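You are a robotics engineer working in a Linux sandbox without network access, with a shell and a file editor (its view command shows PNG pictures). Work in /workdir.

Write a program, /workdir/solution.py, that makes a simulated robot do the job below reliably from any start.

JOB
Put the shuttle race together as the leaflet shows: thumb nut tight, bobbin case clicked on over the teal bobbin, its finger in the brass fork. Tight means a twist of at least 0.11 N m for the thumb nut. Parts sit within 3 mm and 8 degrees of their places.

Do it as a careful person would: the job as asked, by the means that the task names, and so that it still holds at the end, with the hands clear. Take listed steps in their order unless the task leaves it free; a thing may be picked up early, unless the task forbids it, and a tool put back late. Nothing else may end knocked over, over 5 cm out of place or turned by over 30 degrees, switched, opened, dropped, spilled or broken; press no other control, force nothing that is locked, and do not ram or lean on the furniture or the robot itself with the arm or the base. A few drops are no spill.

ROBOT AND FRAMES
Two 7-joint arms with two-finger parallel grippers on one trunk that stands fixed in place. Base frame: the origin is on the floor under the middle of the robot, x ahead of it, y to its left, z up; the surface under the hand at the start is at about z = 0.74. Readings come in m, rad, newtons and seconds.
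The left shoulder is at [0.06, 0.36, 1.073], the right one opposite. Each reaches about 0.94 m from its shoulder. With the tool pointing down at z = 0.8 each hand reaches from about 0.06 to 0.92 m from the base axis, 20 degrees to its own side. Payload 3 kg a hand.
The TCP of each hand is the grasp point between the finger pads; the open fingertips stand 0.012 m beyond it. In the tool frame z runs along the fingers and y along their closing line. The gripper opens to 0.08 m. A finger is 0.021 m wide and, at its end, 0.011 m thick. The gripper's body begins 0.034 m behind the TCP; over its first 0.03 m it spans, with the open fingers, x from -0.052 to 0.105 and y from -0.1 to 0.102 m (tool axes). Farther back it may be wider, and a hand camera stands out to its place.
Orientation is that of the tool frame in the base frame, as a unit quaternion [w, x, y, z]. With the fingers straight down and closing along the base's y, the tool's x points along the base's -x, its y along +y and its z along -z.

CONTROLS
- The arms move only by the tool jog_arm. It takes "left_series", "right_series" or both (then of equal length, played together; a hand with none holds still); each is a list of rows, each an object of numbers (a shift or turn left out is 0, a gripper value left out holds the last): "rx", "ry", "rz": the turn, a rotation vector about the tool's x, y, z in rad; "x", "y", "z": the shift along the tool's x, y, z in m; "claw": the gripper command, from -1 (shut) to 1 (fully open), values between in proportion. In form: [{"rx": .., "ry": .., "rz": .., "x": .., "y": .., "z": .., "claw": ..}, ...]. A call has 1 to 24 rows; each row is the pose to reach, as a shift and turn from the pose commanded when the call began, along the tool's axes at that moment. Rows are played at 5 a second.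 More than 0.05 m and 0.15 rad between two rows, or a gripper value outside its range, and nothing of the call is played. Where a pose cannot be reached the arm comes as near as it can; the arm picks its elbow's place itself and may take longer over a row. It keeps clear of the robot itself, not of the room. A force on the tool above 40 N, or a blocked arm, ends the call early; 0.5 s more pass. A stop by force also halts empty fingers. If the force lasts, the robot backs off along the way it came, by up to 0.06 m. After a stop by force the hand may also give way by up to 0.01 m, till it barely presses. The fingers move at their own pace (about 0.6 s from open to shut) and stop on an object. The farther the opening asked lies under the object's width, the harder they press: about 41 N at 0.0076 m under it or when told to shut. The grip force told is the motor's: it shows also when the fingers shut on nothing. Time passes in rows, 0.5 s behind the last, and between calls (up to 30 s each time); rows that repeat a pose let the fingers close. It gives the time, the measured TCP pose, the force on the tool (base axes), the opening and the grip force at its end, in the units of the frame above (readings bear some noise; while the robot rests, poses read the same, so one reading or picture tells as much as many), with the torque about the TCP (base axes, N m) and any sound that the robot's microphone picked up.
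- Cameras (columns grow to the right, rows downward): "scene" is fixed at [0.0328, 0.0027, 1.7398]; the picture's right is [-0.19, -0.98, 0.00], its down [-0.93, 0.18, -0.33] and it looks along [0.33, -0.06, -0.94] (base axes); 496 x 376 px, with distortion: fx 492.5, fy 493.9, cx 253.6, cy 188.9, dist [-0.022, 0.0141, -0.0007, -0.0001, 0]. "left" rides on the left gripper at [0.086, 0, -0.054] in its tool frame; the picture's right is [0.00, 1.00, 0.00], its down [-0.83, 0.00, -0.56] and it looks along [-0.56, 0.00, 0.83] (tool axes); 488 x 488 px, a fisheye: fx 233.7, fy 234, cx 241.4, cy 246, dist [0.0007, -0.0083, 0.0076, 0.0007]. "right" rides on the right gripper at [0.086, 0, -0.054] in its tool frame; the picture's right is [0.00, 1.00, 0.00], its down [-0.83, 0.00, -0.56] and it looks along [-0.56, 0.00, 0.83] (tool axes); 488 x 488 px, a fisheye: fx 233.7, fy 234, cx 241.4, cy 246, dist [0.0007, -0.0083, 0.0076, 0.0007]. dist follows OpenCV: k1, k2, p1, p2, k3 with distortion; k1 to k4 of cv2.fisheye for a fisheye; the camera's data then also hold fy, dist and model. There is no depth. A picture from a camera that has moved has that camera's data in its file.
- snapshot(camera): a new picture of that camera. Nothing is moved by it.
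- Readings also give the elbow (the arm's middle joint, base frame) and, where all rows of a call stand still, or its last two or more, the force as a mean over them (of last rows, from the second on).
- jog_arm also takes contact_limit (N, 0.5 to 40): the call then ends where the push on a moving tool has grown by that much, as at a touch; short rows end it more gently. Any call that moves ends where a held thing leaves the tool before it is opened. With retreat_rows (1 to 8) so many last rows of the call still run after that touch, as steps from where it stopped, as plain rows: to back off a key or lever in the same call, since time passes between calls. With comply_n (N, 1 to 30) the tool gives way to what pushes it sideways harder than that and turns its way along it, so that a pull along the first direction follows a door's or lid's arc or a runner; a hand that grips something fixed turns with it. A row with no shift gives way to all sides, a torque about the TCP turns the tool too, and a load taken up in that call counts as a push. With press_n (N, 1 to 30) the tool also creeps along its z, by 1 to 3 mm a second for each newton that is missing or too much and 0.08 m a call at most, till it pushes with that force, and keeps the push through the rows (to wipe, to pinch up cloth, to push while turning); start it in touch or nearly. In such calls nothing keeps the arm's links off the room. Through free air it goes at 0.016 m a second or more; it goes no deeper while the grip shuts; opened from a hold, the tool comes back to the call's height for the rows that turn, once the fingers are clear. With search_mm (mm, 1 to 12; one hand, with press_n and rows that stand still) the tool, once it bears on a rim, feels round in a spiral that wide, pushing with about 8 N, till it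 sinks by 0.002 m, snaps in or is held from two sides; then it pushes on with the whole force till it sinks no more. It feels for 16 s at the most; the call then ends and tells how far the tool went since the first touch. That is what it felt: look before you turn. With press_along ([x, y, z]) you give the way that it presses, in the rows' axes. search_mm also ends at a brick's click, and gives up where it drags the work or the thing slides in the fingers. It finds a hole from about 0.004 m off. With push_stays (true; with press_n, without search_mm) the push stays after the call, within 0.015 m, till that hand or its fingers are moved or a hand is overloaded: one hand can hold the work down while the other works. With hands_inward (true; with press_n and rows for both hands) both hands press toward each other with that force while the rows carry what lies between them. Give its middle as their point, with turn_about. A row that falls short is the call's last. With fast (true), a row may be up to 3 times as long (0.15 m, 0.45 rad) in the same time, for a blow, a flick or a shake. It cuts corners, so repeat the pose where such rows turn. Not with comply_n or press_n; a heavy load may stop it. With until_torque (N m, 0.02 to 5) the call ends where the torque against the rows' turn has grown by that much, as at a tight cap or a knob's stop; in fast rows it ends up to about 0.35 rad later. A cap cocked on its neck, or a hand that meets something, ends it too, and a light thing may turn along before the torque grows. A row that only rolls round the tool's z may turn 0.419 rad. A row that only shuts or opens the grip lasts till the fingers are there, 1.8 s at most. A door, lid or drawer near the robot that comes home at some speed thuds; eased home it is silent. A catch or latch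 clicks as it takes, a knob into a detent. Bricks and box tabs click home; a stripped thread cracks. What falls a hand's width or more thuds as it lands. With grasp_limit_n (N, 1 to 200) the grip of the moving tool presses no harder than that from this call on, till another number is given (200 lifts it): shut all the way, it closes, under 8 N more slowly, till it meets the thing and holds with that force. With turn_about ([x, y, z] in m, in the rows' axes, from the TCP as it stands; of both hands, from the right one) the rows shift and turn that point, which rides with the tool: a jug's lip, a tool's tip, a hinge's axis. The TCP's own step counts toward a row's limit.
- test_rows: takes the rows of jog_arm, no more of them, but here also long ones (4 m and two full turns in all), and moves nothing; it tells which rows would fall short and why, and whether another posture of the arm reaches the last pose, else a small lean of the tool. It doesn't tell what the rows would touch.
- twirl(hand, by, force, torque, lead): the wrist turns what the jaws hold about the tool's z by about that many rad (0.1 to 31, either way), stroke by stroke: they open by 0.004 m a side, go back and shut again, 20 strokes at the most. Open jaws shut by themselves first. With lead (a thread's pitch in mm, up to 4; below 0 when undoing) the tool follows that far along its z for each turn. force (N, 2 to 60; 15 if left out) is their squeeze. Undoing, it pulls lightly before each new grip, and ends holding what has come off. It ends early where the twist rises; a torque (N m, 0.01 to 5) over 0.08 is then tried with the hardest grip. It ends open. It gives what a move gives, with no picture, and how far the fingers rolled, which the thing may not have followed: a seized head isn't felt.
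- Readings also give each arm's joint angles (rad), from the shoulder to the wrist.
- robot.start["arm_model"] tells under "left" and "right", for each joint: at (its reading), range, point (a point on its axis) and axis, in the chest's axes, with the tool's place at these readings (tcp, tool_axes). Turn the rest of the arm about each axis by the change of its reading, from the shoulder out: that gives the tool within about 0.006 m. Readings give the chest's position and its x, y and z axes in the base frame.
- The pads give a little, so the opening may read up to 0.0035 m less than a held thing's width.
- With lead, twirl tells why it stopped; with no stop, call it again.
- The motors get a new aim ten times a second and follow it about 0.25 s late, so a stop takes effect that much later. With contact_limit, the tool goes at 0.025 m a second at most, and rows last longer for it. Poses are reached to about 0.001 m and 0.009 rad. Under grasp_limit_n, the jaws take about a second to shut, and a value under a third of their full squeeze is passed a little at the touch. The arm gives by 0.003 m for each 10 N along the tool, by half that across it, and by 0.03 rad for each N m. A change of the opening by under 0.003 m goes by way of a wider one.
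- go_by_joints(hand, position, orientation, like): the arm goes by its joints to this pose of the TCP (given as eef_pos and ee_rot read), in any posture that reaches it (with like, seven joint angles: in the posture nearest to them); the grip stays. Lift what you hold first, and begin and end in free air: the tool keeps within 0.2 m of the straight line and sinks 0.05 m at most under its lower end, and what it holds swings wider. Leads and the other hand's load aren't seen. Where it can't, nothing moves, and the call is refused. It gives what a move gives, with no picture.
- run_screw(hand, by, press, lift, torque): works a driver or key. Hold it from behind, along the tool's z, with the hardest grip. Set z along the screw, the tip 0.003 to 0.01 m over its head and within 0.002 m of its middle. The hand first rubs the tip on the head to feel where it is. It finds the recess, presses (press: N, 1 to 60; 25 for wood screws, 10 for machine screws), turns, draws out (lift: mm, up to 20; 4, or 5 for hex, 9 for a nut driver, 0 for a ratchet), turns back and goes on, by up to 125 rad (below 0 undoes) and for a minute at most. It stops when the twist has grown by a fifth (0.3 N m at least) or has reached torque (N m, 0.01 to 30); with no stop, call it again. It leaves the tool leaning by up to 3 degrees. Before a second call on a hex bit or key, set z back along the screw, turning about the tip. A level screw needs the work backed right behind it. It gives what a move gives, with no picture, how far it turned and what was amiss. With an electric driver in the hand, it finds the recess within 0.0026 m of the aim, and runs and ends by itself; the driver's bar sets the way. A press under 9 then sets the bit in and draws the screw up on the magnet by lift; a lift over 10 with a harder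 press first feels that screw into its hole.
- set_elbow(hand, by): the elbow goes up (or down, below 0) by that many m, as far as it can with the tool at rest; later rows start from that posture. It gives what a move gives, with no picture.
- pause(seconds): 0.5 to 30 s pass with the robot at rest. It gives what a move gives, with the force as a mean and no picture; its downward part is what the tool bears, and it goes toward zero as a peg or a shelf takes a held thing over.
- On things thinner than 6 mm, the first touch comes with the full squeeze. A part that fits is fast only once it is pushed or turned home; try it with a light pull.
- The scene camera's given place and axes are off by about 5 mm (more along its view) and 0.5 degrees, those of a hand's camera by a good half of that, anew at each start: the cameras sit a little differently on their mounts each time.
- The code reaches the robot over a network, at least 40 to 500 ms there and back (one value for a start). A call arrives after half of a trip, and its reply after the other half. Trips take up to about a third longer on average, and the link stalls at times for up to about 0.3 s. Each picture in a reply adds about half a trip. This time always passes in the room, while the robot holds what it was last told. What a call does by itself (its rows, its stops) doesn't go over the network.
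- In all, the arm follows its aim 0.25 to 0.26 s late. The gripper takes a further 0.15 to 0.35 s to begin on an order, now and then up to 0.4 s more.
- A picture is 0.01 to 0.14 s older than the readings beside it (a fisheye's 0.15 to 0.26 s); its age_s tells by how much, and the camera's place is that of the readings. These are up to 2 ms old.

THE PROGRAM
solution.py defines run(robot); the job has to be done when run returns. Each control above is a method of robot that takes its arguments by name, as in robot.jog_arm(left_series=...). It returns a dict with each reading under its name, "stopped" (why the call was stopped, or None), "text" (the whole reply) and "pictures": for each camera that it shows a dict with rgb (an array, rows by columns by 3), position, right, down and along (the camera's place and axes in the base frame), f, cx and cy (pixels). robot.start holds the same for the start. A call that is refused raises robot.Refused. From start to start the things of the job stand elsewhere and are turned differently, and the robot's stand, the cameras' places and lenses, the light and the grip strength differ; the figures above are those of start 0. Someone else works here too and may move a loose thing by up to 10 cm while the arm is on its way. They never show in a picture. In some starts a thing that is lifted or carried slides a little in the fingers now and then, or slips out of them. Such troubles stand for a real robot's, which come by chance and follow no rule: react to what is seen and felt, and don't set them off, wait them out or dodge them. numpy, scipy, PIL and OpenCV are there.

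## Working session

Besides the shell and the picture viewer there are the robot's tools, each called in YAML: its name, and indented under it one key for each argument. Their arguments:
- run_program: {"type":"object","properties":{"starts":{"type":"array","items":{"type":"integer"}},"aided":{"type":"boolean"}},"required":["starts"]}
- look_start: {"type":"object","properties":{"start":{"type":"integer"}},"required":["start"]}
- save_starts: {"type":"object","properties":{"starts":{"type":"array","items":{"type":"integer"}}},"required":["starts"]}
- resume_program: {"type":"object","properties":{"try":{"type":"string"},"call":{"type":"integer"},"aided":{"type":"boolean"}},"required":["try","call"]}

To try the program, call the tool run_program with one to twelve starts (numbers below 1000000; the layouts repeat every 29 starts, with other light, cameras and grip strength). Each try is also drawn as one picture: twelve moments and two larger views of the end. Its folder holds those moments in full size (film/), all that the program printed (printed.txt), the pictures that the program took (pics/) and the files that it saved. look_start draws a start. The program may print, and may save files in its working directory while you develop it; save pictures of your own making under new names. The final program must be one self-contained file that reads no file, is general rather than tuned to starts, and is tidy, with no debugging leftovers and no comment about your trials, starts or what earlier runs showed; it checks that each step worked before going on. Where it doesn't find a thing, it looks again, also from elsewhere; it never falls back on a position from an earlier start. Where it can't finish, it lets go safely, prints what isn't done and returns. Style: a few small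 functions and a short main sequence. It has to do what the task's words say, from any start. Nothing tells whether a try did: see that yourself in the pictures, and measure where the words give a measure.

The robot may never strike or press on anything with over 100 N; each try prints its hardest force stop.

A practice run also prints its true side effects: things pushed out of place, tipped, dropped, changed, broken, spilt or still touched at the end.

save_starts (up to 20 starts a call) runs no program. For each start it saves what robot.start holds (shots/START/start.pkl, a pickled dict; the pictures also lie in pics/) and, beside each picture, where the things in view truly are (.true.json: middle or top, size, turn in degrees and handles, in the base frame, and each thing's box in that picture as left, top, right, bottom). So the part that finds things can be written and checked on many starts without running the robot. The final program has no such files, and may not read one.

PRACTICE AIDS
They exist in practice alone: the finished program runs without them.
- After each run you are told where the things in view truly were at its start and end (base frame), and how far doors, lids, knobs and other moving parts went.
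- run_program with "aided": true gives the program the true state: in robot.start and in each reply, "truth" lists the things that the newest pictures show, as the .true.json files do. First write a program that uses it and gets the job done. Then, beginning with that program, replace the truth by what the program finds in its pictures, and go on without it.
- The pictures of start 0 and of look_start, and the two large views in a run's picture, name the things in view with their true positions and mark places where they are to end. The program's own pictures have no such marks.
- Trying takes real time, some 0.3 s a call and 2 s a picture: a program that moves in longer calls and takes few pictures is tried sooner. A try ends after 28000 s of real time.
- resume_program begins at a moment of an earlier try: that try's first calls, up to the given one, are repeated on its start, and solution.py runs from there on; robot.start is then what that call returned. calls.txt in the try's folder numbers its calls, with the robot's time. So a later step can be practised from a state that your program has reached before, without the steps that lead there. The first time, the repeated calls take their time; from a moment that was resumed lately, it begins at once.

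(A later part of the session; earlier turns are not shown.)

run_program:
  starts: [168,169,170,171,172,173,174,175,176,177,178,179]

```text
start 168: the program ran to its end; ended at 1025 s after 509 calls; force stops 0; side effects: none; picture: runs/062_start168/film.png
truly, at the start (base frame, m): shuttle race middle [0.486, 0.189, 0.761], turned -21.0 degrees; shuttle hook middle [0.299, -0.08, 0.749], turned -156.0 degrees; teal bobbin middle [0.357, -0.178, 0.752], turned -179.0 degrees; race ring middle [0.462, -0.015, 0.759], turned 41.0 degrees; thumb nut middle [0.55, -0.183, 0.748], turned -45.0 degrees; bobbin case middle [0.291, 0.0, 0.749], turned -111.0 degrees; green long-sleeved top middle [0.653, -0.353, 0.769]; yellow t-shirt middle [0.656, 0.45, 0.777]; leaflet middle [0.721, 0.021, 0.873], turned -79.0 degrees; shuttle parts tray middle [0.425, -0.11, 0.747], turned -90.0 degrees
truly, at the end (base frame, m): shuttle race middle [0.486, 0.19, 0.761], turned -22.0 degrees; shuttle hook middle [0.488, 0.193, 0.771], turned -21.0 degrees; teal bobbin middle [0.487, 0.19, 0.77], turned -137.0 degrees; race ring middle [0.486, 0.189, 0.774], turned -22.0 degrees; thumb nut middle [0.521, 0.176, 0.781], turned -48.0 degrees; bobbin case middle [0.489, 0.195, 0.773], turned -22.0 degrees
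Looking again: stopped in row 18 (right hand): the held thing left the tool; the commanded pose is now the measured one.
Looking again: stopped in row 3 (right hand): the held thing left the tool; the commanded pose is now the measured one.
Looking again: the case does not go in.
The shuttle race is together.

start 169: the program ran to its end; ended at 731 s after 358 calls; force stops 0; side effects: none; picture: runs/062_start169/film.png
truly, at the start (base frame, m): shuttle race middle [0.61, -0.026, 0.761], turned -54.0 degrees; shuttle hook middle [0.511, -0.164, 0.755], turned 11.0 degrees; teal bobbin middle [0.702, -0.108, 0.746], turned 162.0 degrees; race ring middle [0.415, -0.228, 0.746], turned 79.0 degrees; thumb nut middle [0.487, 0.073, 0.748], turned -27.0 degrees; bobbin case middle [0.718, -0.296, 0.749], turned -38.0 degrees; shuttle parts tray middle [0.541, -0.232, 0.747], turned -92.0 degrees; yellow t-shirt middle [0.806, 0.3, 0.777]; leaflet middle [0.863, -0.101, 0.873], turned -90.0 degrees
truly, at the end (base frame, m): shuttle race middle [0.61, -0.026, 0.761], turned -55.0 degrees; shuttle hook middle [0.613, -0.025, 0.771], turned -56.0 degrees; teal bobbin middle [0.61, -0.026, 0.77], turned 177.0 degrees; race ring middle [0.609, -0.026, 0.774], turned -55.0 degrees; thumb nut middle [0.631, -0.056, 0.781], turned -58.0 degrees; bobbin case middle [0.615, -0.023, 0.773], turned -54.0 degrees
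The shuttle race is together.

start 170: the program ran to its end; ended at 935 s after 539 calls; force stops 0; side effects: none; picture: runs/062_start170/film.png
truly, at the start (base frame, m): shuttle race middle [0.479, 0.125, 0.761], turned 95.0 degrees; shuttle hook middle [0.428, -0.33, 0.749], turned 45.0 degrees; teal bobbin middle [0.634, 0.038, 0.746], turned -170.0 degrees; race ring middle [0.447, -0.05, 0.757], turned 170.0 degrees; thumb nut middle [0.395, -0.174, 0.748], turned 86.0 degrees; bobbin case middle [0.392, -0.229, 0.749], turned -71.0 degrees; green long-sleeved top middle [0.753, -0.403, 0.769]; shuttle parts tray middle [0.525, -0.16, 0.747], turned -90.0 degrees; yellow t-shirt middle [0.756, 0.4, 0.777]; leaflet middle [0.793, 0.059, 0.873], turned -94.0 degrees
truly, at the end (base frame, m): shuttle race middle [0.479, 0.126, 0.761], turned 96.0 degrees; shuttle hook middle [0.475, 0.126, 0.771], turned 90.0 degrees; race ring middle [0.478, 0.126, 0.774], turned 96.0 degrees; thumb nut middle [0.475, 0.163, 0.781], turned 88.0 degrees; bobbin case middle [0.473, 0.125, 0.773], turned 95.0 degrees
Looking again: the case does not go in.
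The shuttle race is together.

start 171: the program ran to its end; ended at 863 s after 375 calls; force stops 0; side effects: none; picture: runs/062_start171/film.png
truly, at the start (base frame, m): shuttle race middle [0.557, 0.085, 0.761], turned -109.0 degrees; shuttle hook middle [0.455, -0.002, 0.749], turned -43.0 degrees; teal bobbin middle [0.666, -0.029, 0.746], turned -55.0 degrees; race ring middle [0.676, -0.182, 0.756], turned 18.0 degrees; thumb nut middle [0.651, -0.392, 0.748], turned -54.0 degrees; bobbin case middle [0.548, -0.078, 0.749], turned 59.0 degrees; shuttle parts tray middle [0.575, -0.21, 0.747], turned -90.0 degrees; leaflet middle [0.866, 0.015, 0.873], turned -97.0 degrees; green long-sleeved top middle [0.803, -0.453, 0.769]; yellow t-shirt middle [0.806, 0.35, 0.777]
truly, at the end (base frame, m): shuttle race middle [0.557, 0.083, 0.761], turned -109.0 degrees; shuttle hook middle [0.56, 0.082, 0.771], turned -109.0 degrees; teal bobbin middle [0.557, 0.083, 0.77], turned -53.0 degrees; race ring middle [0.557, 0.083, 0.774], turned -108.0 degrees; thumb nut middle [0.545, 0.048, 0.781], turned -32.0 degrees; bobbin case middle [0.563, 0.081, 0.773], turned -107.0 degrees
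The shuttle race is together.

start 172: the program ran to its end; ended at 686 s after 368 calls; force stops 0; side effects: none; picture: runs/062_start172/film.png
truly, at the start (base frame, m): shuttle race middle [0.347, 0.208, 0.761], turned 74.0 degrees; shuttle hook middle [0.307, -0.248, 0.749], turned 13.0 degrees; teal bobbin middle [0.356, 0.032, 0.746], turned 105.0 degrees; race ring middle [0.392, -0.062, 0.756], turned -95.0 degrees; thumb nut middle [0.313, -0.006, 0.748], turned 32.0 degrees; bobbin case middle [0.4, -0.316, 0.749], turned 90.0 degrees; leaflet middle [0.671, -0.014, 0.873], turned -96.0 degrees; shuttle parts tray middle [0.428, -0.148, 0.747], turned -90.0 degrees; yellow t-shirt middle [0.656, 0.4, 0.777]; green long-sleeved top middle [0.653, -0.403, 0.769]
truly, at the end (base frame, m): shuttle race middle [0.346, 0.208, 0.761], turned 75.0 degrees; shuttle hook middle [0.343, 0.208, 0.771], turned 73.0 degrees; teal bobbin middle [0.346, 0.207, 0.77], turned 116.0 degrees; race ring middle [0.346, 0.207, 0.774], turned 75.0 degrees; thumb nut middle [0.356, 0.243, 0.781], turned 25.0 degrees; bobbin case middle [0.341, 0.209, 0.773], turned 76.0 degrees
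The shuttle race is together.

start 173: the program ran to its end; ended at 1020 s after 476 calls; force stops 0; side effects: none; picture: runs/062_start173/film.png
truly, at the start (base frame, m): shuttle race middle [0.471, 0.304, 0.761], turned 179.0 degrees; shuttle hook middle [0.5, 0.1, 0.749], turned 177.0 degrees; teal bobbin middle [0.402, 0.21, 0.746], turned 91.0 degrees; race ring middle [0.342, 0.021, 0.757], turned 57.0 degrees; thumb nut middle [0.346, 0.139, 0.748], turned 64.0 degrees; bobbin case middle [0.36, -0.143, 0.755], turned -38.0 degrees; leaflet middle [0.709, 0.088, 0.873], turned -92.0 degrees; shuttle parts tray middle [0.425, -0.06, 0.747], turned -90.0 degrees; yellow t-shirt middle [0.656, 0.499, 0.777]; green long-sleeved top middle [0.653, -0.303, 0.769]
truly, at the end (base frame, m): shuttle race middle [0.469, 0.303, 0.761], turned 179.0 degrees; shuttle hook middle [0.469, 0.3, 0.771], turned 179.0 degrees; race ring middle [0.469, 0.304, 0.774], turned 179.0 degrees; thumb nut middle [0.432, 0.304, 0.781], turned 55.0 degrees; bobbin case middle [0.469, 0.297, 0.773], turned 178.0 degrees
Looking again: stopped in row 3 (left hand): the held thing left the tool; the commanded pose is now the measured one.
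Looking again: stopped in row 8 (left hand): the held thing left the tool; the commanded pose is now the measured one.
Looking again: stopped in row 10 (left hand): the held thing left the tool; the commanded pose is now the measured one.
The shuttle race is together.

start 174: the program ran to its end; ended at 654 s after 344 calls; force stops 0; side effects: none; picture: runs/062_start174/film.png
truly, at the start (base frame, m): shuttle race middle [0.485, 0.091, 0.761], turned 89.0 degrees; shuttle hook middle [0.309, -0.269, 0.749], turned -90.0 degrees; teal bobbin middle [0.332, -0.028, 0.746], turned 93.0 degrees; race ring middle [0.453, -0.161, 0.757], turned 71.0 degrees; thumb nut middle [0.317, -0.113, 0.748], turned -129.0 degrees; bobbin case middle [0.373, -0.096, 0.749], turned -127.0 degrees; leaflet middle [0.683, -0.118, 0.873], turned -90.0 degrees; shuttle parts tray middle [0.424, -0.268, 0.747], turned -88.0 degrees; yellow t-shirt middle [0.656, 0.3, 0.777]; green long-sleeved top middle [0.653, -0.503, 0.769]
truly, at the end (base frame, m): shuttle race middle [0.485, 0.091, 0.761], turned 89.0 degrees; shuttle hook middle [0.481, 0.091, 0.771], turned 90.0 degrees; race ring middle [0.485, 0.091, 0.774], turned 90.0 degrees; thumb nut middle [0.485, 0.128, 0.781], turned -180.0 degrees; bobbin case middle [0.479, 0.091, 0.773], turned 89.0 degrees
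The shuttle race is together.

start 175: the program ran to its end; ended at 965 s after 445 calls; force stops 0; side effects: none; picture: runs/062_start175/film.png
truly, at the start (base frame, m): shuttle race middle [0.605, -0.076, 0.761], turned -8.0 degrees; shuttle hook middle [0.647, -0.209, 0.749], turned -94.0 degrees; teal bobbin middle [0.606, -0.385, 0.746], turned -108.0 degrees; race ring middle [0.49, 0.071, 0.746], turned -139.0 degrees; thumb nut middle [0.635, -0.319, 0.748], turned -35.0 degrees; bobbin case middle [0.511, -0.334, 0.755], turned 46.0 degrees; shuttle parts tray middle [0.525, -0.26, 0.747], turned -90.0 degrees; green long-sleeved top middle [0.753, -0.503, 0.769]; leaflet middle [0.813, -0.154, 0.873], turned -99.0 degrees; yellow t-shirt middle [0.756, 0.3, 0.777]
truly, at the end (base frame, m): shuttle race middle [0.606, -0.076, 0.761], turned -8.0 degrees; shuttle hook middle [0.607, -0.073, 0.771], turned -9.0 degrees; race ring middle [0.606, -0.076, 0.774], turned -8.0 degrees; thumb nut middle [0.642, -0.082, 0.781], turned 63.0 degrees; bobbin case middle [0.607, -0.07, 0.773], turned -9.0 degrees
Looking again: stopped in row 4 (right hand): the held thing left the tool; the commanded pose is now the measured one.
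Looking again: stopped in row 3 (right hand): the held thing left the tool; the commanded pose is now the measured one.
The shuttle race is together.

start 176: the program ran to its end; ended at 841 s after 488 calls; force stops 0; side effects: none; picture: runs/062_start176/film.png
truly, at the start (base frame, m): shuttle race middle [0.481, 0.012, 0.761], turned 160.0 degrees; shuttle hook middle [0.629, 0.013, 0.749], turned -20.0 degrees; teal bobbin middle [0.65, -0.106, 0.746], turned 116.0 degrees; race ring middle [0.468, 0.131, 0.746], turned -88.0 degrees; thumb nut middle [0.534, 0.12, 0.748], turned 28.0 degrees; bobbin case middle [0.516, -0.344, 0.749], turned 176.0 degrees; shuttle parts tray middle [0.48, -0.204, 0.747], turned -89.0 degrees; yellow t-shirt middle [0.756, 0.35, 0.777]; leaflet middle [0.806, -0.072, 0.873], turned -92.0 degrees; green long-sleeved top middle [0.753, -0.453, 0.769]
truly, at the end (base frame, m): shuttle race middle [0.481, 0.011, 0.761], turned 160.0 degrees; shuttle hook middle [0.481, 0.008, 0.771], turned 156.0 degrees; teal bobbin middle [0.482, 0.012, 0.77], turned 123.0 degrees; race ring middle [0.482, 0.011, 0.774], turned 160.0 degrees; thumb nut middle [0.447, 0.024, 0.781], turned -32.0 degrees; bobbin case middle [0.48, 0.006, 0.773], turned 159.0 degrees
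Looking again: the bobbin is no longer there.
Looking again: the nut slid to the fingertips.
The shuttle race is together.

start 177: the program ran to its end; ended at 864 s after 372 calls; force stops 0; side effects: none; picture: runs/062_start177/film.png
truly, at the start (base frame, m): shuttle race middle [0.457, -0.014, 0.761], turned 140.0 degrees; shuttle hook middle [0.493, -0.248, 0.755], turned 127.0 degrees; teal bobbin middle [0.627, -0.11, 0.746], turned 4.0 degrees; race ring middle [0.614, -0.208, 0.755], turned -104.0 degrees; thumb nut middle [0.581, -0.002, 0.748], turned 7.0 degrees; bobbin case middle [0.669, -0.352, 0.749], turned -171.0 degrees; shuttle parts tray middle [0.515, -0.274, 0.747], turned -85.0 degrees; leaflet middle [0.817, -0.069, 0.873], turned -83.0 degrees; green long-sleeved top middle [0.753, -0.503, 0.769]; yellow t-shirt middle [0.756, 0.3, 0.777]
truly, at the end (base frame, m): shuttle race middle [0.456, -0.015, 0.761], turned 140.0 degrees; shuttle hook middle [0.455, -0.017, 0.771], turned 141.0 degrees; teal bobbin middle [0.456, -0.014, 0.77], turned 23.0 degrees; race ring middle [0.456, -0.014, 0.774], turned 140.0 degrees; thumb nut middle [0.428, 0.009, 0.781], turned -6.0 degrees; bobbin case middle [0.453, -0.019, 0.773], turned 140.0 degrees
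Looking again: the hook is no longer there.
The shuttle race is together.

start 178: the program ran to its end; ended at 702 s after 407 calls; force stops 0; side effects: none; picture: runs/062_start178/film.png
truly, at the start (base frame, m): shuttle race middle [0.468, 0.323, 0.761], turned 174.0 degrees; shuttle hook middle [0.395, -0.196, 0.749], turned -32.0 degrees; teal bobbin middle [0.421, 0.135, 0.746], turned 168.0 degrees; race ring middle [0.524, 0.004, 0.759], turned 166.0 degrees; thumb nut middle [0.507, 0.135, 0.748], turned 0.0 degrees; bobbin case middle [0.592, 0.092, 0.749], turned -14.0 degrees; leaflet middle [0.766, 0.082, 0.873], turned -81.0 degrees; shuttle parts tray middle [0.44, -0.04, 0.747], turned -92.0 degrees; yellow t-shirt middle [0.706, 0.499, 0.777]; green long-sleeved top middle [0.703, -0.303, 0.769]
truly, at the end (base frame, m): shuttle race middle [0.467, 0.324, 0.761], turned 173.0 degrees; shuttle hook middle [0.467, 0.321, 0.771], turned 169.0 degrees; race ring middle [0.468, 0.324, 0.774], turned 173.0 degrees; thumb nut middle [0.43, 0.328, 0.781], turned -30.0 degrees; bobbin case middle [0.467, 0.318, 0.773], turned 174.0 degrees
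Looking again: stopped in row 4 (left hand): the held thing left the tool; the commanded pose is now the measured one.
The shuttle race is together.

start 179: the program ran to its end; ended at 720 s after 364 calls; force stops 0; side effects: none; picture: runs/062_start179/film.png
truly, at the start (base frame, m): shuttle race middle [0.421, 0.14, 0.761], turned -153.0 degrees; shuttle hook middle [0.589, -0.216, 0.749], turned 126.0 degrees; teal bobbin middle [0.527, -0.339, 0.746], turned -35.0 degrees; race ring middle [0.545, -0.123, 0.759], turned 151.0 degrees; thumb nut middle [0.352, -0.036, 0.748], turned -69.0 degrees; bobbin case middle [0.571, 0.13, 0.749], turned -43.0 degrees; shuttle parts tray middle [0.475, -0.21, 0.747], turned -90.0 degrees; leaflet middle [0.744, -0.084, 0.873], turned -92.0 degrees; yellow t-shirt middle [0.706, 0.349, 0.777]; green long-sleeved top middle [0.703, -0.453, 0.769]
truly, at the end (base frame, m): shuttle race middle [0.422, 0.14, 0.761], turned -154.0 degrees; shuttle hook middle [0.423, 0.137, 0.771], turned -153.0 degrees; teal bobbin middle [0.422, 0.141, 0.77], turned 10.0 degrees; race ring middle [0.422, 0.14, 0.774], turned -154.0 degrees; thumb nut middle [0.389, 0.123, 0.781], turned -82.0 degrees; bobbin case middle [0.424, 0.135, 0.773], turned -154.0 degrees
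Looking again: stopped in row 15 (right hand): the held thing left the tool; the commanded pose is now the measured one.
The shuttle race is together.
```

View /workdir/runs/062_start170/film.png

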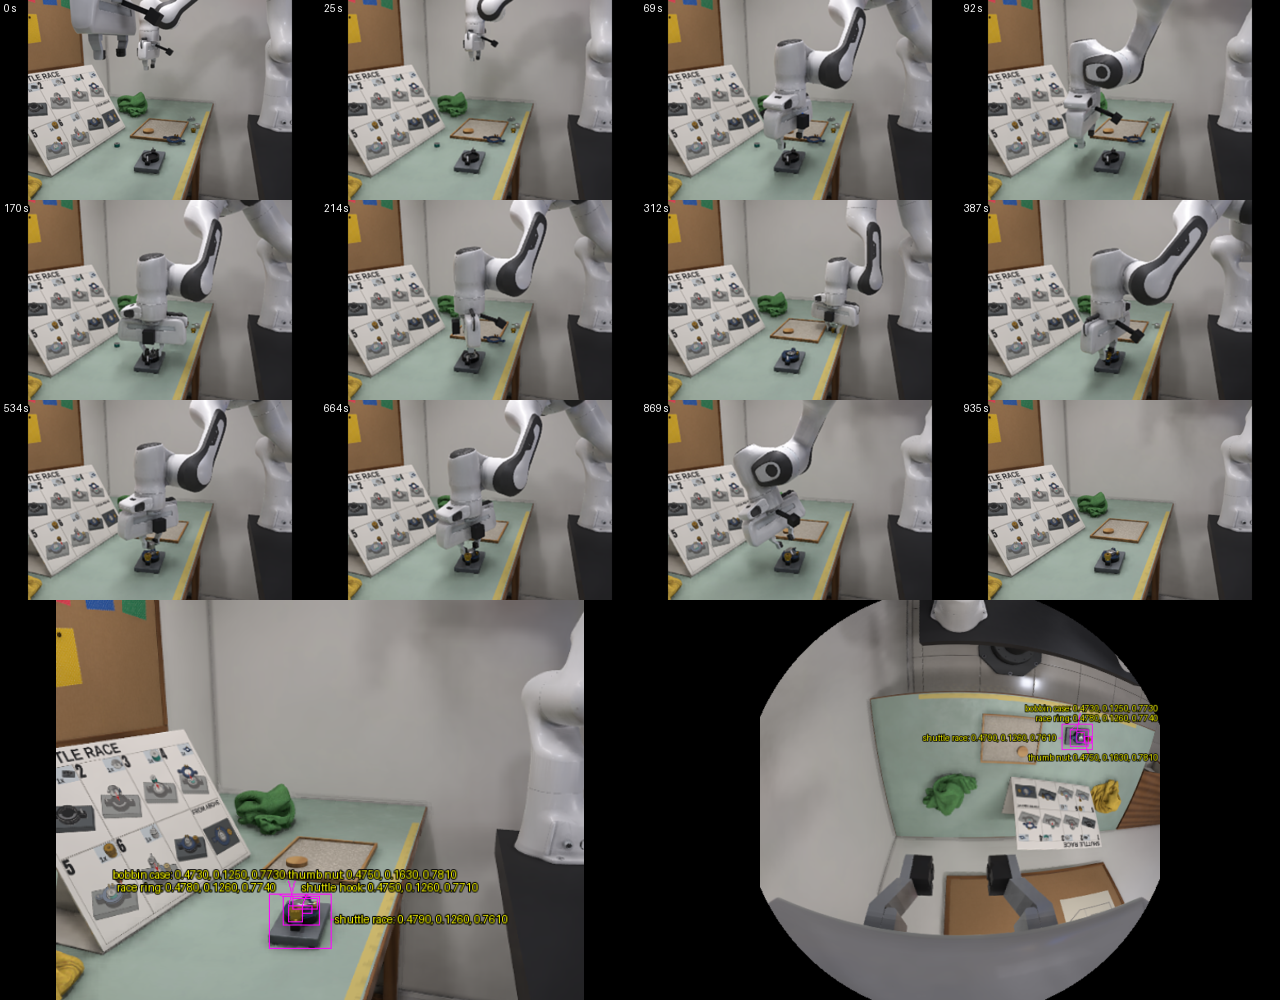

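```bash
cd /workdir; ls runs/062_start170 runs/062_start170/film | head -40; ls runs/062_start170/pics | wc -l; head -30 runs/062_start170/calls.txt | cut -c1-200; cat dev/u1.py; cat dev/u3.py
```

```text
runs/062_start170:
calls.txt
film
film.png
pics
printed.txt
solution.py

runs/062_start170/film:
00_0s.png
01_25s.png
02_69s.png
03_92s.png
04_170s.png
05_214s.png
06_312s.png
07_387s.png
08_534s.png
09_664s.png
10_869s.png
11_935s.png
196
1 3.6 s jog_arm
2 5.5 s jog_arm
3 6.6 s pause
4 6.6 s snapshot
5 9.0 s jog_arm
6 10.1 s pause
7 10.1 s snapshot
8 12.6 s jog_arm
9 13.6 s pause
10 13.7 s snapshot
11 16.1 s jog_arm
12 17.1 s pause
13 18.2 s pause
14 18.2 s snapshot
15 22.0 s jog_arm
16 25.4 s jog_arm
17 26.5 s pause
18 26.5 s snapshot
19 28.9 s jog_arm
20 30.0 s pause
21 30.0 s snapshot
22 32.4 s jog_arm
23 33.5 s pause
24 33.5 s snapshot
25 35.9 s jog_arm
26 37.0 s pause
27 38.0 s pause
28 38.1 s snapshot
29 51.9 s jog_arm
30 53.0 s pause
import glob,pickle,re,numpy as np,sys
for f in sorted(sum([glob.glob(f'runs/{p}_*/log.txt') for p in sys.argv[1:]],[])):
    d=f[:-8]; L=open(f).read().splitlines(); out=[]
    for l in L:
        m=re.match(r'\[(\d+) .*\] (insert \w+ (\w+)|sits (\w+)|end|last turn)',l)
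        if not m: continue
        try: t=pickle.load(open(f'{d}/v{int(m[1]):03d}.pkl','rb'))['truth']
        except: continue
        h,r=t['shuttle hook'],t['shuttle race']
        if np.hypot(*(np.array(h['centre'])-r['centre'])[:2])>.008 or h['centre'][2]>.7725: continue
        a=int((h['yaw']-r['yaw']+180)%360-180)
        tag=('i' if m[3] else 's')+(m[3] or m[4] or m[2])[0]
        out.append(f'{tag}{a}')
    print(d[5:].ljust(13),*out)
import glob,re,sys,numpy as np
from collections import defaultdict
R=defaultdict(list)
for f in sorted(sum([glob.glob(f'runs/{p}_*/log.txt') for p in sys.argv[1:]],[])):
    for l in open(f):
        m=re.search(r"insert (\w+) (\w+) \[(.*?)\] above (\S+) base \[(.*?)\] tips (\S+) \('true', array\(\[(.*?)\]",l)
        if m:
            R[m[2]].append([*map(float,m[3].split()),float(m[4]),*map(float,m[5].split()),*map(float,m[7].split(','))])
for n,r in R.items():
    r=np.array(r); ok=r[:,2]<1.3; first=(r[:,0]==0)&(r[:,1]==0)
    x0=37*(n=='nut')
    print(n,len(r),'first ok',ok[first].mean().round(2),'all ok',ok.mean().round(2),'| failed true xy mean',(r[~ok,7:9].mean(0)-[x0,0]).round(2),'sd',r[~ok,7:9].std(0).round(2),'| ok true xy mean',(r[ok,7:9].mean(0)-[x0,0]).round(2),'sd',r[ok,7:9].std(0).round(2))
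    print('   fail heights',np.unique(r[~ok,9],return_counts=True))
    for k in np.unique(r[:,:2],axis=0):
        s=(r[:,:2]==k).all(1); print('   ',k,s.sum(),ok[s].mean().round(2),end=';')
    print()
```

```bash
cd /workdir; python3 dev/u1.py 057 059 061; python3 dev/u3.py 057 059 061
```

```text
057_start130  sh1 sb1 ib1 sb1 sr1 ir1 sr1 sn1 sn1 in1 in1 sn1 sl1 sn1 sn1 sc1 ic1 sc0 sc0 sc0 se0
057_start131  sh-2 sb-2 ib-2 sb-2 sr-2 ir-2 sr-2 sn-2 in-2 sn-1 sl-1 sn-1 sn-1 sc-1 ic-1 sc-1 ic-1 ic0 ic-1 sc-1 sc-1 sc-1 se-1
057_start132  sh-1 sb-1 ib-1 sb-1 sr-1 ir-1 sr-1 sn-1 sn-1 sn-1 in-1 sn-1 sl-1 sn-2 sn-2 sc-2 ic-2 sc-1 sc-1 sc-1 se-1
057_start133  sh1 sb1 ib1 sb2 sr2 ir2 sr2 sn2 in2 in2 in2 in2 sn1 sl1 sn1 sn1 sc1 ic1 sc1 sc1 sc1 se1
057_start134  sh0 sb0 ib0 sb0 sr0 ir0 sr0 sn0 in0 sn-1 sl-1 sn0 sn0 sc0 ic0 ic0 sc-1 sc-1 sc-1 se-1
057_start135  sh-2 sb-2 ib-2 sb-1 sr-1 ir-1 sr-1 sn-1 in-1 in-1 in-1 sn0 sl0 sn-1 sn-1 sc-1 ic-1 ic-1 ic-1 sc-1 sc-1 sc-1 se-1
057_start136  sh2 sb2 ib2 sb3 sr3 ir3 sr3 sn3 in3 sn3 sl3 sn2 sn2 sc2 ic2 ic2 sc3 sc3 sc3 se3
057_start137  sh-3 sb-3 sb-3 ib-3 sb-3 sr-3 ir-3 sr-3 sn-3 in-3 sn-3 sl-3 sn-3 sn-3 sc-3 sc-3 ic-3 sc-2 sc-2 sc-2 se-2
059_start144  sh-1 sb-1 ib-1 sb-2 sr-2 sr-2 ir-2 ir-2 ir-2 sr-2 sn-2 in-2 sn-2 sl-2 sn-2 sn-2 sc-2 sc-2 ic-2 sc-2 sc-2 sc-2 se-2
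059_start145  sh0 sb0 ib0 sb-1 sr-1 ir-1 ir-1 ir-1 ir-1 sr-1 sn-1 sn-1 sn-1 sn-1 sn-1 in-1 sn-1 sl-1 sn-1 sn-1 sc-1 ic-1 sc-1 sc-1 sc-1 se-1
059_start146  sh2 sb2 sb2 sb2 ib2 sb2 sr2 ir2 sr2 sn2 in2 sn2 sn2 sl2 sn2 sn2 sc2 sc2 sc2 ic2 sc2 sc2 sc2 se2
059_start147  sh-1 sb-1 ib-1 sb-1 sr-1 ir-1 sr-1 sn-1 in-1 sn-1 sl-1 sn-1 sn-1 sc-1 ic-1 sc-2 sc-2 sc-2 se-2
059_start148  sh-1 sb-1 ib-1 sb-1 sr-1 ir-1 sr-1 sn-1 in-1 sn-1 sl-1 sn-1 sn-1 sc-1 sc-1 ic-1 sc-1 sc-1 sc-1 se-1
059_start149  sh0 sb0 ib0 sb0 sr0 ir0 ir0 ir0 sr0 sn0 in0 in0 sn0 in0 in0 in0 sn0 sl0 sn0 sn0 sc0 ic0 sc0 ic1 ic1 sc2 ic4 ic4 ic4 ic4 ic4 ic4 ic3 ic3 sc4 sc4 sc4 se4
059_start150  sh-1 sb-1 ib-1 ib-1 sb-1 sr-1 ir-1 ir-1 sr-1 sn-1 sn-1 sn0 sn0 sn0 sn0 sn0 sn0 in0 sn0 sl0 sn-1 sn-1 sc-1 ic-1 ic-1 ic-1 sc-1 sc-1 sc-1 se-1
059_start151  sh-2 sb-2 ib-2 sb-1 sr-1 ir-1 sr-1 sn-1 in-1 in-1 in-1 in-1 sn-1 sl-1 sn-1 sn-1 sc-1 sc-1 ic-1 sc-1 sc-1 sc-1 se-1
059_start152  sh0 sb0 ib0 sb0 sr0 ir0 sr0 sn0 in0 sn0 sl0 sn1 sn1 sc1 ic1 ic1 ic1 sc1 sc1 sc1 se1
059_start153  sh-3 sb-3 ib-3 sb-2 sr-2 ir-2 sr-2 sn-2 in-2 in-2 sn-2 sl-2 sn-2 sn-2 sc-2 ic-2 ic-2 ic-3 ic-3 sc-4 sc-4 sc-4 se-4
059_start154  sh-2 sb-2 ib-2 sb-2 sr-2 sr-2 ir-2 sr-2 sn-2 sn-2 in-2 sn-2 sl-2 sn-2 sn-2 sc-2 ic-2 sc-2 sc-2 sc-2 se-2
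059_start155  sh-1 sb-1 ib-1 sb-1 sr-1 ir-1 sr-1 sn-1 in-1 in-1 sn-1 sl-1 sn-1 sn-1 sc-1 ic-1 sc-1 sc-1 sc-1 se-1
061_start156  sh0 sb0 sb0 ib0 sb-1 sr-1 ir-1 sr-1 sn-1 in-1 sn0 sl0 sn-1 sn-1 sc-1 sc-1 ic-1 ic-1 ic-1 sc-1 sc-1 sc-1 se-1
061_start157  sh-2 sb-2 ib-2 ib-1 sb-1 sr-1 sr-1 ir-1 sr-1 sn-1 in-1 in-1 sn-1 sl-1 sn-1 sn-1 sc-1 sc-1 ic-1 sc-2 sc-1 sc-1 se-1
061_start158  sh-1 sb-1 ib-1 sb-1 sr-1 sr-1 ir-1 sr-1 sn-1 in-1 in-1 in-1 in-1 in-1 in-1 sn-1 sl-1 sn-1 sn-1 sc-1 ic-1 sc0 sc0 sc0 se0
061_start159  sh-1 sb-1 ib-1 ib-1 sb-1 sr-1 ir-1 sr-1 sn-1 in-1 sn-1 sl-1 sn-2 sn-2 sc-2 ic-2 sc-1 sc-1 sc-1 se-1
061_start160  sh-2 sb-2 ib-2 sb-2 sr-2 sr-2 ir-2 ir-2 sr-2 sn-2 in-2 sn-1 sl-1 sn-1 sn-1 sc-1 ic-1 sc-1 sc-1 sc-1 se-1
061_start161  sh2 sb2 ib2 sb3 sr3 ir3 sr3 sn3 sn3 in3 sn2 sl2 sn3 sn3 sc3 ic3 sc2 sc2 sc2 se2
061_start162  sh-2 sb-2 ib-2 sb-2 sr-2 ir-2 sr-2 sn-2 in-2 in-2 in-2 in-2 in-2 in-2 in-2 in-2 sn-3 sl-3 sn-3 sn-3 sc-3 ic-3 ic-3 ic-3 sc-3 sc-3 sc-3 se-3
061_start163  sh0 sb0 ib0 sb-1 sr-1 ir-1 sr-1 sn-1 in-1 sn-1 sl-1 sn-1 sn-1 sc-1 ic-1 ic-1 ic-1 ic-1 sc-2 sc-2 sc-2 se-2
061_start164  sh-2 sb-2 ib-2 sb-1 sr-1 ir-1 sr-1 sn-1 in-1 sn-1 sl-1 sn-2 sn-2 sc-2 sc-2 sc-2 ic-2 sc-2 ic-2 sc-2 sc-2 sc-2 se-2
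061_start165  sh2 sb2 ib2 sb3 sr3 ir3 sr3 sn3 in3 sn3 sl3 sn2 sn2 sc2 ic2 sc1 sc1 sc1 se1
061_start166  sh-2 sb-2 sb-2 ib-2 sb-2 sr-2 sr-2 ir-2 sr-2 sn-2 sn-2 in-2 sn-2 sl-2 sn-2 sn-2 sc-2 sc-2 sc-2 ic-2 sc-2 sc-2 sc-2 se-2
061_start167  sh1 sb1 ib1 sb1 sr1 ir1 sr1 sn1 in1 sn0 sl0 sn0 sn0 sc0 ic0 ic0 ic0 sc0 sc0 sc0 se0
hook 87 first ok 0.44 all ok 0.36 | failed true xy mean [-0.27 -0.23] sd [1.03 0.92] | ok true xy mean [-0.1  -0.44] sd [0.55 0.44]
   fail heights (array([22., 25., 26., 27., 28.]), array([ 1,  3,  5, 35, 12]))
    [-0.83  0.34] 2 0.0;    [-0.39 -0.07] 5 0.2;    [-0.32 -0.62] 2 0.0;    [-0.16  0.58] 2 0.0;    [-0.07  0.07] 19 0.42;    [0. 0.] 34 0.44;    [ 0.02 -0.2 ] 11 0.45;    [0.18 0.24] 6 0.0;    [ 0.42 -0.27] 4 0.5;    [0.75 0.27] 2 0.0;
bobbin 35 first ok 0.91 all ok 0.91 | failed true xy mean [ 0.63 -0.43] sd [0.83 1.03] | ok true xy mean [0.   0.15] sd [0.62 0.57]
   fail heights (array([38., 39.]), array([1, 2]))
    [-0.07  0.07] 3 1.0;    [0. 0.] 32 0.91;
ring 41 first ok 0.84 all ok 0.78 | failed true xy mean [-0.22 -0.28] sd [0.82 0.65] | ok true xy mean [-0.16  0.1 ] sd [0.62 0.55]
   fail heights (array([32., 34., 35., 36., 39., 40.]), array([1, 2, 2, 2, 1, 1]))
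    [-0.07  0.07] 6 0.5;    [0. 0.] 31 0.84;    [ 0.02 -0.2 ] 3 0.67;    [0.18 0.24] 1 1.0;
nut 60 first ok 0.67 all ok 0.55 | failed true xy mean [-0.51  0.27] sd [0.89 0.74] | ok true xy mean [-0.04  0.03] sd [0.39 0.48]
   fail heights (array([41., 42.]), array([17, 10]))
    [-0.39 -0.07] 2 0.0;    [-0.32 -0.62] 1 0.0;    [-0.16  0.58] 1 0.0;    [-0.07  0.07] 11 0.45;    [0. 0.] 33 0.67;    [ 0.02 -0.2 ] 6 0.33;    [0.18 0.24] 3 0.67;    [ 0.42 -0.27] 2 0.5;    [0.75 0.27] 1 1.0;
case 66 first ok 0.64 all ok 0.55 | failed true xy mean [-0.15  0.56] sd [0.99 1.1 ] | ok true xy mean [-0.22 -0.02] sd [0.66 0.66]
   fail heights (array([34., 35., 36., 37.]), array([ 1, 10, 11,  8]))
    [-0.39 -0.07] 1 0.0;    [-0.32 -0.62] 1 1.0;    [-0.16  0.58] 1 0.0;    [-0.07  0.07] 13 0.23;    [0. 0.] 36 0.64;    [ 0.02 -0.2 ] 10 0.7;    [0.18 0.24] 3 0.67;    [ 0.42 -0.27] 1 0.0;
```

```bash
cd /workdir; wc -l dev/exp*.py; for f in exp2 exp3 exp20 exp21; do echo "== $f"; head -30 dev/$f.py | cut -c1-200; done
```

```text
  114 dev/exp1.py
  114 dev/exp2.py
   30 dev/exp20.py
   21 dev/exp21.py
   50 dev/exp22.py
   17 dev/exp23.py
   19 dev/exp24.py
   14 dev/exp25.py
  106 dev/exp3.py
  109 dev/exp4.py
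   57 dev/exp48.py
   10 dev/exp5.py
   57 dev/exp50.py
   16 dev/exp55.py
   44 dev/exp56.py
   38 dev/expT.py
  816 total
== exp2
T0={'shuttle race': {'centre': [0.481, 0.012, 0.761], 'yaw': 160.0, 'tilt': 0, 'foot_top_z': [0.74, 0.783]}, 'shuttle hook': {'centre': [0.629, 0.013, 0.749], 'yaw': -20.0, 'tilt': 0, 'foot_top_z': [0
NAME=dict(race='shuttle race',hook='shuttle hook',ring='race ring',case='bobbin case',nut='thumb nut',bobbin='teal bobbin',tray='shuttle parts tray')
TRUTH={}
def true_pose(k):
    t=TRUTH[NAME[k]]; c=np.array(t['centre'])*1000
    return pose(c[0],c[1],t['foot_top_z'][0]*1000,rz=t['yaw']+(90 if k=='tray' else 0))@pose(y=-dict(hook=3.75,case=5.8).get(k,0))
class Spy:
    def __init__(s,robot): s.r=robot; s.start=robot.start; s.Refused=robot.Refused; s.n=0; TRUTH.update(T0); TRUTH.update({t['name']:t for t in robot.start.get('truth') or []})
    def __getattr__(s,n):
        def f(**k):
            r=getattr(s.r,n)(**k); s.n+=1; TRUTH.update({t['name']:t for t in r.get('truth') or []}); return r
        return f
class Terrain:
    def sunk(s,P):
        h=np.full(len(P),TABLE)
        for n,t in TRUTH.items():
            c=np.array(t['centre'])*1000
            if n=='leaflet':
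                q=apply(inv(pose(c[0],c[1],rz=t['yaw']+90)),P); h=np.maximum(h,TABLE+np.clip((q[:,0]+105)*1.7,0,265)*(abs(q[:,1])<220))
            elif 'corners' in t: h=np.maximum(h,(norm(P[:,:2]-c[:2],axis=1)<130)*t['top_z']*1000)
        for k in NAME:
            if k!=getattr(s,'but',''):
                q=apply(inv(true_pose(k)),P); q[:,2]=7
                h=np.maximum(h,(inside(SHAPES[k],q) if k=='tray' else norm(q[:,:2],axis=1)<dict(race=65,ring=44,hook=22,case=24).get(k,12))*TRUTH[NAME[k]]['foot_top_z'][1]*1000)
        return h-P[:,2]
    def cost(s,T,opening,n=None): return np.maximum(s.sunk(apply(T,hull(opening)[:n])),0).sum()
SEATS=dict(hook=pose(z=21.7),bobbin=pose(z=22.9),ring=pose(z=27),nut=pose(x=37,z=31.2),case=pose(z=22.9))
def grips(k):
    out=[]
    for flip in (0,180):
== exp3
NAME=dict(race='shuttle race',hook='shuttle hook',ring='race ring',case='bobbin case',nut='thumb nut',bobbin='teal bobbin',tray='shuttle parts tray')
TRUTH={}
def true_pose(k):
    t=TRUTH[NAME[k]]; c=np.array(t['centre'])*1000
    return pose(c[0],c[1],t['foot_top_z'][0]*1000,rz=t['yaw']+(90 if k=='tray' else 0))@pose(y=-dict(hook=3.75,case=5.8).get(k,0))
class Spy:
    def __init__(s,robot): s.r=robot; s.start=robot.start; s.Refused=robot.Refused; s.n=0; TRUTH.update({t['name']:t for t in robot.start['truth']})
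    def __getattr__(s,n):
        def f(**k):
            r=getattr(s.r,n)(**k); s.n+=1; TRUTH.update({t['name']:t for t in r.get('truth') or []}); return r
        return f
class Terrain:
    def sunk(s,P):
        h=np.full(len(P),TABLE)
        for n,t in TRUTH.items():
            c=np.array(t['centre'])*1000
            if n=='leaflet':
                q=apply(inv(pose(c[0],c[1],rz=t['yaw']+90)),P); h=np.maximum(h,TABLE+np.clip((q[:,0]+105)*1.7,0,265)*(abs(q[:,1])<220))
            elif 'corners' in t: h=np.maximum(h,(norm(P[:,:2]-c[:2],axis=1)<130)*t['top_z']*1000)
        for k in NAME:
            if k!=getattr(s,'but',''):
                q=apply(inv(true_pose(k)),P); q[:,2]=7
                h=np.maximum(h,(inside(SHAPES[k],q) if k=='tray' else norm(q[:,:2],axis=1)<dict(race=65,ring=44,hook=22,case=24).get(k,12))*TRUTH[NAME[k]]['foot_top_z'][1]*1000)
        return h-P[:,2]
    def cost(s,T,opening,n=None): return np.maximum(s.sunk(apply(T,hull(opening)[:n])),0).sum()
SEATS=dict(hook=pose(z=21.7),bobbin=pose(z=22.9),ring=pose(z=27),nut=pose(x=37,z=31.2),case=pose(z=22.9))
def grips(k):
    out=[]
    for flip in (0,180):
        if k=='hook': out+=[(pose(rz=a)@pose(y=6.1,z=6.5+TIP,rz=flip)@DOWN,17.4,abs(a)/30) for a in range(-35,36,7)]
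== exp20

class B:
    wide=None
    def read(s,h,p): return np.full(len(p),800.)
def short(r): return ' | '.join(l for l in r['text'].splitlines() if not l.startswith(('left_','chest','right_wrist','right_torque','right_gri','right_mean','time','right_elbow')))[:600]+' STOPPED '+s
class P:
    def __init__(s,r): s.r=r; s.start=r.start; s.Refused=r.Refused; s.on=False
    def __getattr__(s,n):
        def f(**k):
            r=getattr(s.r,n)(**k)
            if s.on and n!='pause': _print('  ',n,short(r))
            return r
        return f
def run(robot):
    robot=P(robot)
    h=Hand(robot,'right'); l=Hand(robot,'left'); b=B()
    l.travel(pose(370,540,1100)@DOWN,b)
    def go(x,y,z,hd):
        try: h.travel(pose(x,y,z,rz=hd+180)@DOWN,b)
        except Trouble as t: _print('T',t)
        _print((x,y,z,hd),'roll',round(h.roll(h.at)))
    go(520,-269,860,165); go(345,207,860,-144); go(337,326,1000,132)
    robot.on=True
    go(520,-340,1026,180)
    robot.jog_arm(right_series=[dict(z=-0.02)])
    robot.jog_arm(right_series=[dict(rz=-0.1)])
    robot.jog_arm(right_series=[dict(z=0.02)])
    robot.jog_arm(right_series=[dict(rz=0.1*k) for k in range(1,8)])
    robot.jog_arm(right_series=[dict(z=0.02)])
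    robot.jog_arm(right_series=[dict(rz=-0.1)])
== exp21

class B:
    wide=None
    def read(s,h,p): return np.full(len(p),800.)
def run(robot):
    h=Hand(robot,'right'); l=Hand(robot,'left'); b=B()
    l.travel(pose(370,540,1100)@DOWN,b)
    rng=np.random.default_rng(1); out=[]
    def e(G): return (h.at-G)[:3,3].round(2).tolist()
    for k in range(8):
        G=pose(rng.uniform(380,560),rng.uniform(-50,200),850,rz=rng.uniform(-40,170))@DOWN
        h.travel(pose(z=25)@G,b,20); s=f'{G[:2,3].round()} arrive {e(pose(z=25)@G)}'
        h.rest(); s+=f' rest {e(pose(z=25)@G)}'
        drift = numbers(inv(h.aim) @ h.at); h.aim = h.aim @ pose(*drift * (1 if norm(drift) > 1.3 else 0.3))
        h.move(pose(z=15)@G,step=5,contact_limit=3); h.rest(); s+=f'\n   down {e(pose(z=15)@G)}'
        for i in range(3*(k%2)):
            h.aim=h.at; h.move(pose(z=15)@G); h.rest(); s+=f' settle {e(pose(z=15)@G)}'
        for z in 10,5,0:
            h.move(pose(z=z)@G,step=1,contact_limit=3); h.rest(); s+=f' z{z} {e(pose(z=z)@G)}'
        out.append(s)
    open('out.txt','w').write('\n'.join(out)+'\n')
```

```bash
cd /workdir; ls runs/*/out.txt; for f in $(ls runs/*/out.txt | head -6); do echo "== $f"; head -c 2200 $f; done; cat dev/exp22.py dev/exp23.py dev/exp24.py dev/exp25.py | cut -c1-220
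```

```text
runs/035_start95/out.txt
== runs/035_start95/out.txt
[472. 188.] arrive [-0.03, -0.22, 1.7] rest [0.27, -0.42, 1.3]
   down [0.07, 0.18, -1.6] z10 [-0.53, -0.82, -1.5] z5 [0.47, -0.12, -2.0] z0 [-1.03, -0.52, -2.2]
[551.  28.] arrive [-0.66, -1.56, -1.4] rest [-0.76, -1.36, -1.5]
   down [0.24, 0.34, -0.2] settle [0.24, 0.34, -0.2] settle [-0.06, 0.54, -0.4] settle [0.04, 0.44, -0.4] z10 [-0.86, 0.14, 0.2] z5 [-0.56, -0.46, 1.5] z0 [0.24, 0.44, 1.2]
[529.  52.] arrive [-0.39, 0.7, 0.9] rest [-0.39, 0.7, 0.9]
   down [0.11, -0.8, 1.0] z10 [-0.19, -0.4, 0.2] z5 [-0.29, -0.7, 0.7] z0 [0.01, -1.1, 0.9]
[385. 138.] arrive [0.44, -0.08, 4.3] rest [0.84, -0.28, 4.2]
   down [-1.06, -0.48, -2.1] settle [-0.36, 0.72, 0.2] settle [-0.16, -0.18, -0.1] settle [-0.16, 0.82, -0.1] z10 [-0.06, -0.38, -0.5] z5 [0.34, -0.68, -1.5] z0 [0.64, -0.28, -1.4]
[439. 147.] arrive [-0.65, 0.69, -1.8] rest [-0.55, 0.59, -1.6]
   down [-0.15, -0.41, -0.2] z10 [1.15, -0.51, 0.2] z5 [0.25, -1.01, -0.3] z0 [0.45, -0.91, -1.3]
[462. -16.] arrive [0.97, -0.51, -1.8] rest [0.77, -0.21, -1.8]
   down [0.57, 0.39, 0.6] settle [-0.23, -0.91, 0.7] settle [0.47, 0.29, 0.8] settle [-0.13, -0.11, -1.5] z10 [-0.23, 0.19, -0.6] z5 [-0.13, -0.11, -0.7] z0 [0.17, -0.81, -0.6]
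[417.  16.] arrive [0.78, -1.18, -0.5] rest [0.88, -1.18, -0.6]
   down [-0.52, -0.68, -0.9] z10 [-1.02, -0.28, -0.6] z5 [-0.92, 0.32, -0.8] z0 [-1.52, 0.82, 0.0]
[430.  71.] arrive [-2.07, 1.3, -1.0] rest [-2.07, 1.3, -1.0]
   down [0.83, -0.8, 0.6] settle [-0.07, -0.4, -0.6] settle [0.33, 0.3, -0.7] settle [-0.27, 0.0, 0.6] z10 [-0.37, 0.9, 2.2] z5 [0.33, 1.3, 1.3] z0 [-0.87, 0.3, 1.2]

def short(r): return ' | '.join(l for l in r['text'].splitlines() if not l.startswith(('left_','chest','right_','right joints','time')))[36:110]
def run(robot):
    robot = Spy(robot)
    left, hand, bench = Hand(robot, 'left'), Hand(robot, 'right'), Bench()
    hand.table_tint = np.zeros(2); bench.room=np.full(bench.SIZE,100.); bench.room[:90]=0; bench.room[380:]=0
    left.travel(pose(370,540,1100)@DOWN,bench)
    rng=np.random.default_rng(int(TRUTH['shuttle race']['yaw']+400))
    for k in NAME:
        if NAME[k] in TRUTH: bench.poses[k]=true_pose(k)
    for name in 'hook','bobbin','case':
      meets,bears,fingertips=DEPTHS[name]; fingertips=min(fingertips,37)
      def tool(height,x=0,y=0): return bench.poses['race']@pose(x,y,height-SEATS[name][2,3])@SEATS[name]@turn@inv(hand.hold)
      methods='AAA' if name=='hook' else 'AAAAAAa'
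      for i,method in enumerate(methods):
        if hand.part and (norm((hand.hold-first)[:3,3])>1.5 or TRUTH[NAME[name]]['tilt']>4 or not holding(hand)):
            if holding(hand): hand.span+=1.2; set_down(hand,bench)
            hand.part=None; robot.snapshot(camera='right')
        if not hand.part:
            T=bench.poses[name]=true_pose(name); bench.redraw()
            if TRUTH[NAME[name]]['tilt']>20: log('tipped'); report(); return
            G,width,fits=choose_grip(hand,bench,name,T)
            hand.travel(T@G@pose(z=-24),bench,width+8); robot.snapshot(camera='right'); T=true_pose(name); hand.travel(T@G@pose(z=-24),bench,width+8); hand.move(T@G,step=2,contact_limit=4); hand.grip(width-4.2); hand.res
            hand.part,hand.span=name,width; first=hand.hold=inv(hand.at)@true_pose(name); del bench.poses[name]; bench.redraw()
            hand.move(pose(z=10)@hand.aim,step=3)
            turn=pose(rz=heading(inv(bench.poses['race'])@hand.at@hand.hold)) if name in ROUND else np.eye(4)
            try: hand.travel(tool(55),bench)
            except Trouble as t: log(t)
            robot.snapshot(camera='right')
            if not holding(hand): continue
            hand.grip(0); log('firm',hand.width,CLOCK[1]['right_gripper_force']); hand.span-=1.2
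        bench.poses['race']=race=true_pose('race')
        a=rng.uniform(0,6.3); n=np.array([np.cos(a),np.sin(a)])*(1.9 if method!='a' else 0)
        hand.move(tool(meets+3,*n),step=5,contact_limit=3)
        hand.move(tool(bears-2,*n),step=1,contact_limit=3); hand.rest()
        before=tell(name); t0=CLOCK[0]; z0=hand.at[2,3]
        if hand.at[2,3]-740-TIP-fingertips>1.5:
            if method in 'Aa': hand.jog([hand.aim]*2,press_n=8,search_mm=3)
            else:
                i_=np.arange(1,49); r=i_/48*2.2; w=i_*np.pi/6; c=hand.aim
                for k in range(0,48,8):
                    hand.jog([pose(z=(hand.aim-c)[2,3])@c@pose(x,y) for x,y in zip(r*np.cos(w),r*np.sin(w))][k:k+8],press_n=3); hand.aim=pose(z=(hand.at-hand.aim)[2,3])@hand.aim
                    if z0-hand.at[2,3]>1.6: break
                hand.aim=hand.at; hand.move(pose(z=-8)@hand.aim,step=1,contact_limit=4)
        txt=short(CLOCK[1]); hand.aim=hand.at; hand.rest()
        log(name,method,before[1:],'->',tell(name)[1:],'tips',hand.at[2,3]-752,'sank',z0-hand.at[2,3],'t',CLOCK[0]-t0,'race',numbers(inv(race)@true_pose('race'))[[0,1,5]].round(1),'hold',numbers(inv(hand.hold)@inv(hand.a
        if i<len(methods)-1: hand.move(pose(z=16)@hand.aim,step=4); hand.rest(); hand.hold=inv(hand.at)@true_pose(name)
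      if hand.part: release(hand,bench)
      bench.poses.pop(name,0); bench.shapes['race']+=seated(name); bench.redraw(); log('end',tell(name))
    report()

def short(r): return ' | '.join(l for l in r['text'].splitlines() if not l.startswith(('left_','chest','right_e','right_j','right_t','right_w','right_m','right joints')))[:300]
def run(robot):
    robot = Spy(robot)
    left, hand, bench = Hand(robot, 'left'), Hand(robot, 'right'), Bench()
    hand.table_tint = np.zeros(2)
    for k in NAME:
        if NAME[k] in TRUTH: bench.poses[k]=true_pose(k)
    for name in 'bobbin','case':
        T=bench.poses[name]=true_pose(name); bench.redraw()
        G,width,fits=choose_grip(hand,bench,name,T)
        hand.travel(T@G@pose(z=-24),bench,width+8); hand.move(T@G,step=2,contact_limit=4); hand.grip(width-4.2); log(short(CLOCK[1])); hand.rest(); log(short(CLOCK[1]))
        hand.move(pose(z=10)@hand.aim,step=3); log(short(CLOCK[1]))
        hand.grip(0); log('firm',short(CLOCK[1])); hand.rest(); log(short(CLOCK[1])); hand.rest(); log(short(CLOCK[1]))
        hand.move(pose(z=-10)@hand.aim,step=3); log(short(CLOCK[1]))
        hand.grip(width+8); log(short(CLOCK[1])); hand.rest(); log(short(CLOCK[1])); hand.move(pose(z=40)@hand.aim)
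    report()

def short(r): return ' | '.join(l for l in r['text'].splitlines() if not l.startswith(('left_','chest','right_e','right_j','right_t','right_g','right joints','time')))[:260]
def run(robot):
    robot = Spy(robot)
    bench = Bench([Hand(robot, 'left'), Hand(robot, 'right')]); h = bench.hands[1]
    rng=np.random.default_rng(1)
    def e(G): return (h.at-G)[:3,3].round(2).tolist()
    for k in range(10):
        G=pose(rng.uniform(380,420),rng.uniform(150,200),TABLE+TIP+4,rz=rng.uniform(30,120))@DOWN
        h.travel(pose(z=25)@G,bench,20); h.rest()
        h.move(G,step=5); h.rest(); log('at',e(G))
        h.jog([h.aim]*2); h.rest(); log(' still',e(G))
        h.jog([h.aim@pose(x=0.05)]); h.rest(); log(' tiny',e(G))
        h.jog([h.aim@pose(x=0.3)]); h.rest(); log(' 0.3',e(G))
        t=CLOCK[0]
        h.jog([h.aim]*[2,4,8][k%3],press_n=[1,2][k%2]); log(' press',e(G),CLOCK[0]-t,short(CLOCK[1])); h.rest(); log('   rest',e(G))
        h.aim=h.at
        h.move(pose(z=25)@G)
    report()

def run(robot):
    robot = Spy(robot)
    bench = Bench([Hand(robot, 'left'), Hand(robot, 'right')]); h = bench.hands[1]
    out=[]
    G=pose(480,90,TABLE+80,rz=70)@DOWN
    h.travel(G,bench,20); h.rest()
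    for axis,n in (0,25),(1,25),(2,50):
        for k in range(n):
            d=np.zeros(3); d[axis]=-0.2; G=pose(*d)@G
            h.jog([G,G,G]); h.read(robot.pause(seconds=0.5))
            out.append(np.r_[axis,G[:3,3],h.at[:3,3],CLOCK[1]['right_joint angles']])
    np.save('sweep.npy',np.array(out)); pickle.dump(robot.start['arm_model'],open('arm.pkl','wb'))
    report()
```

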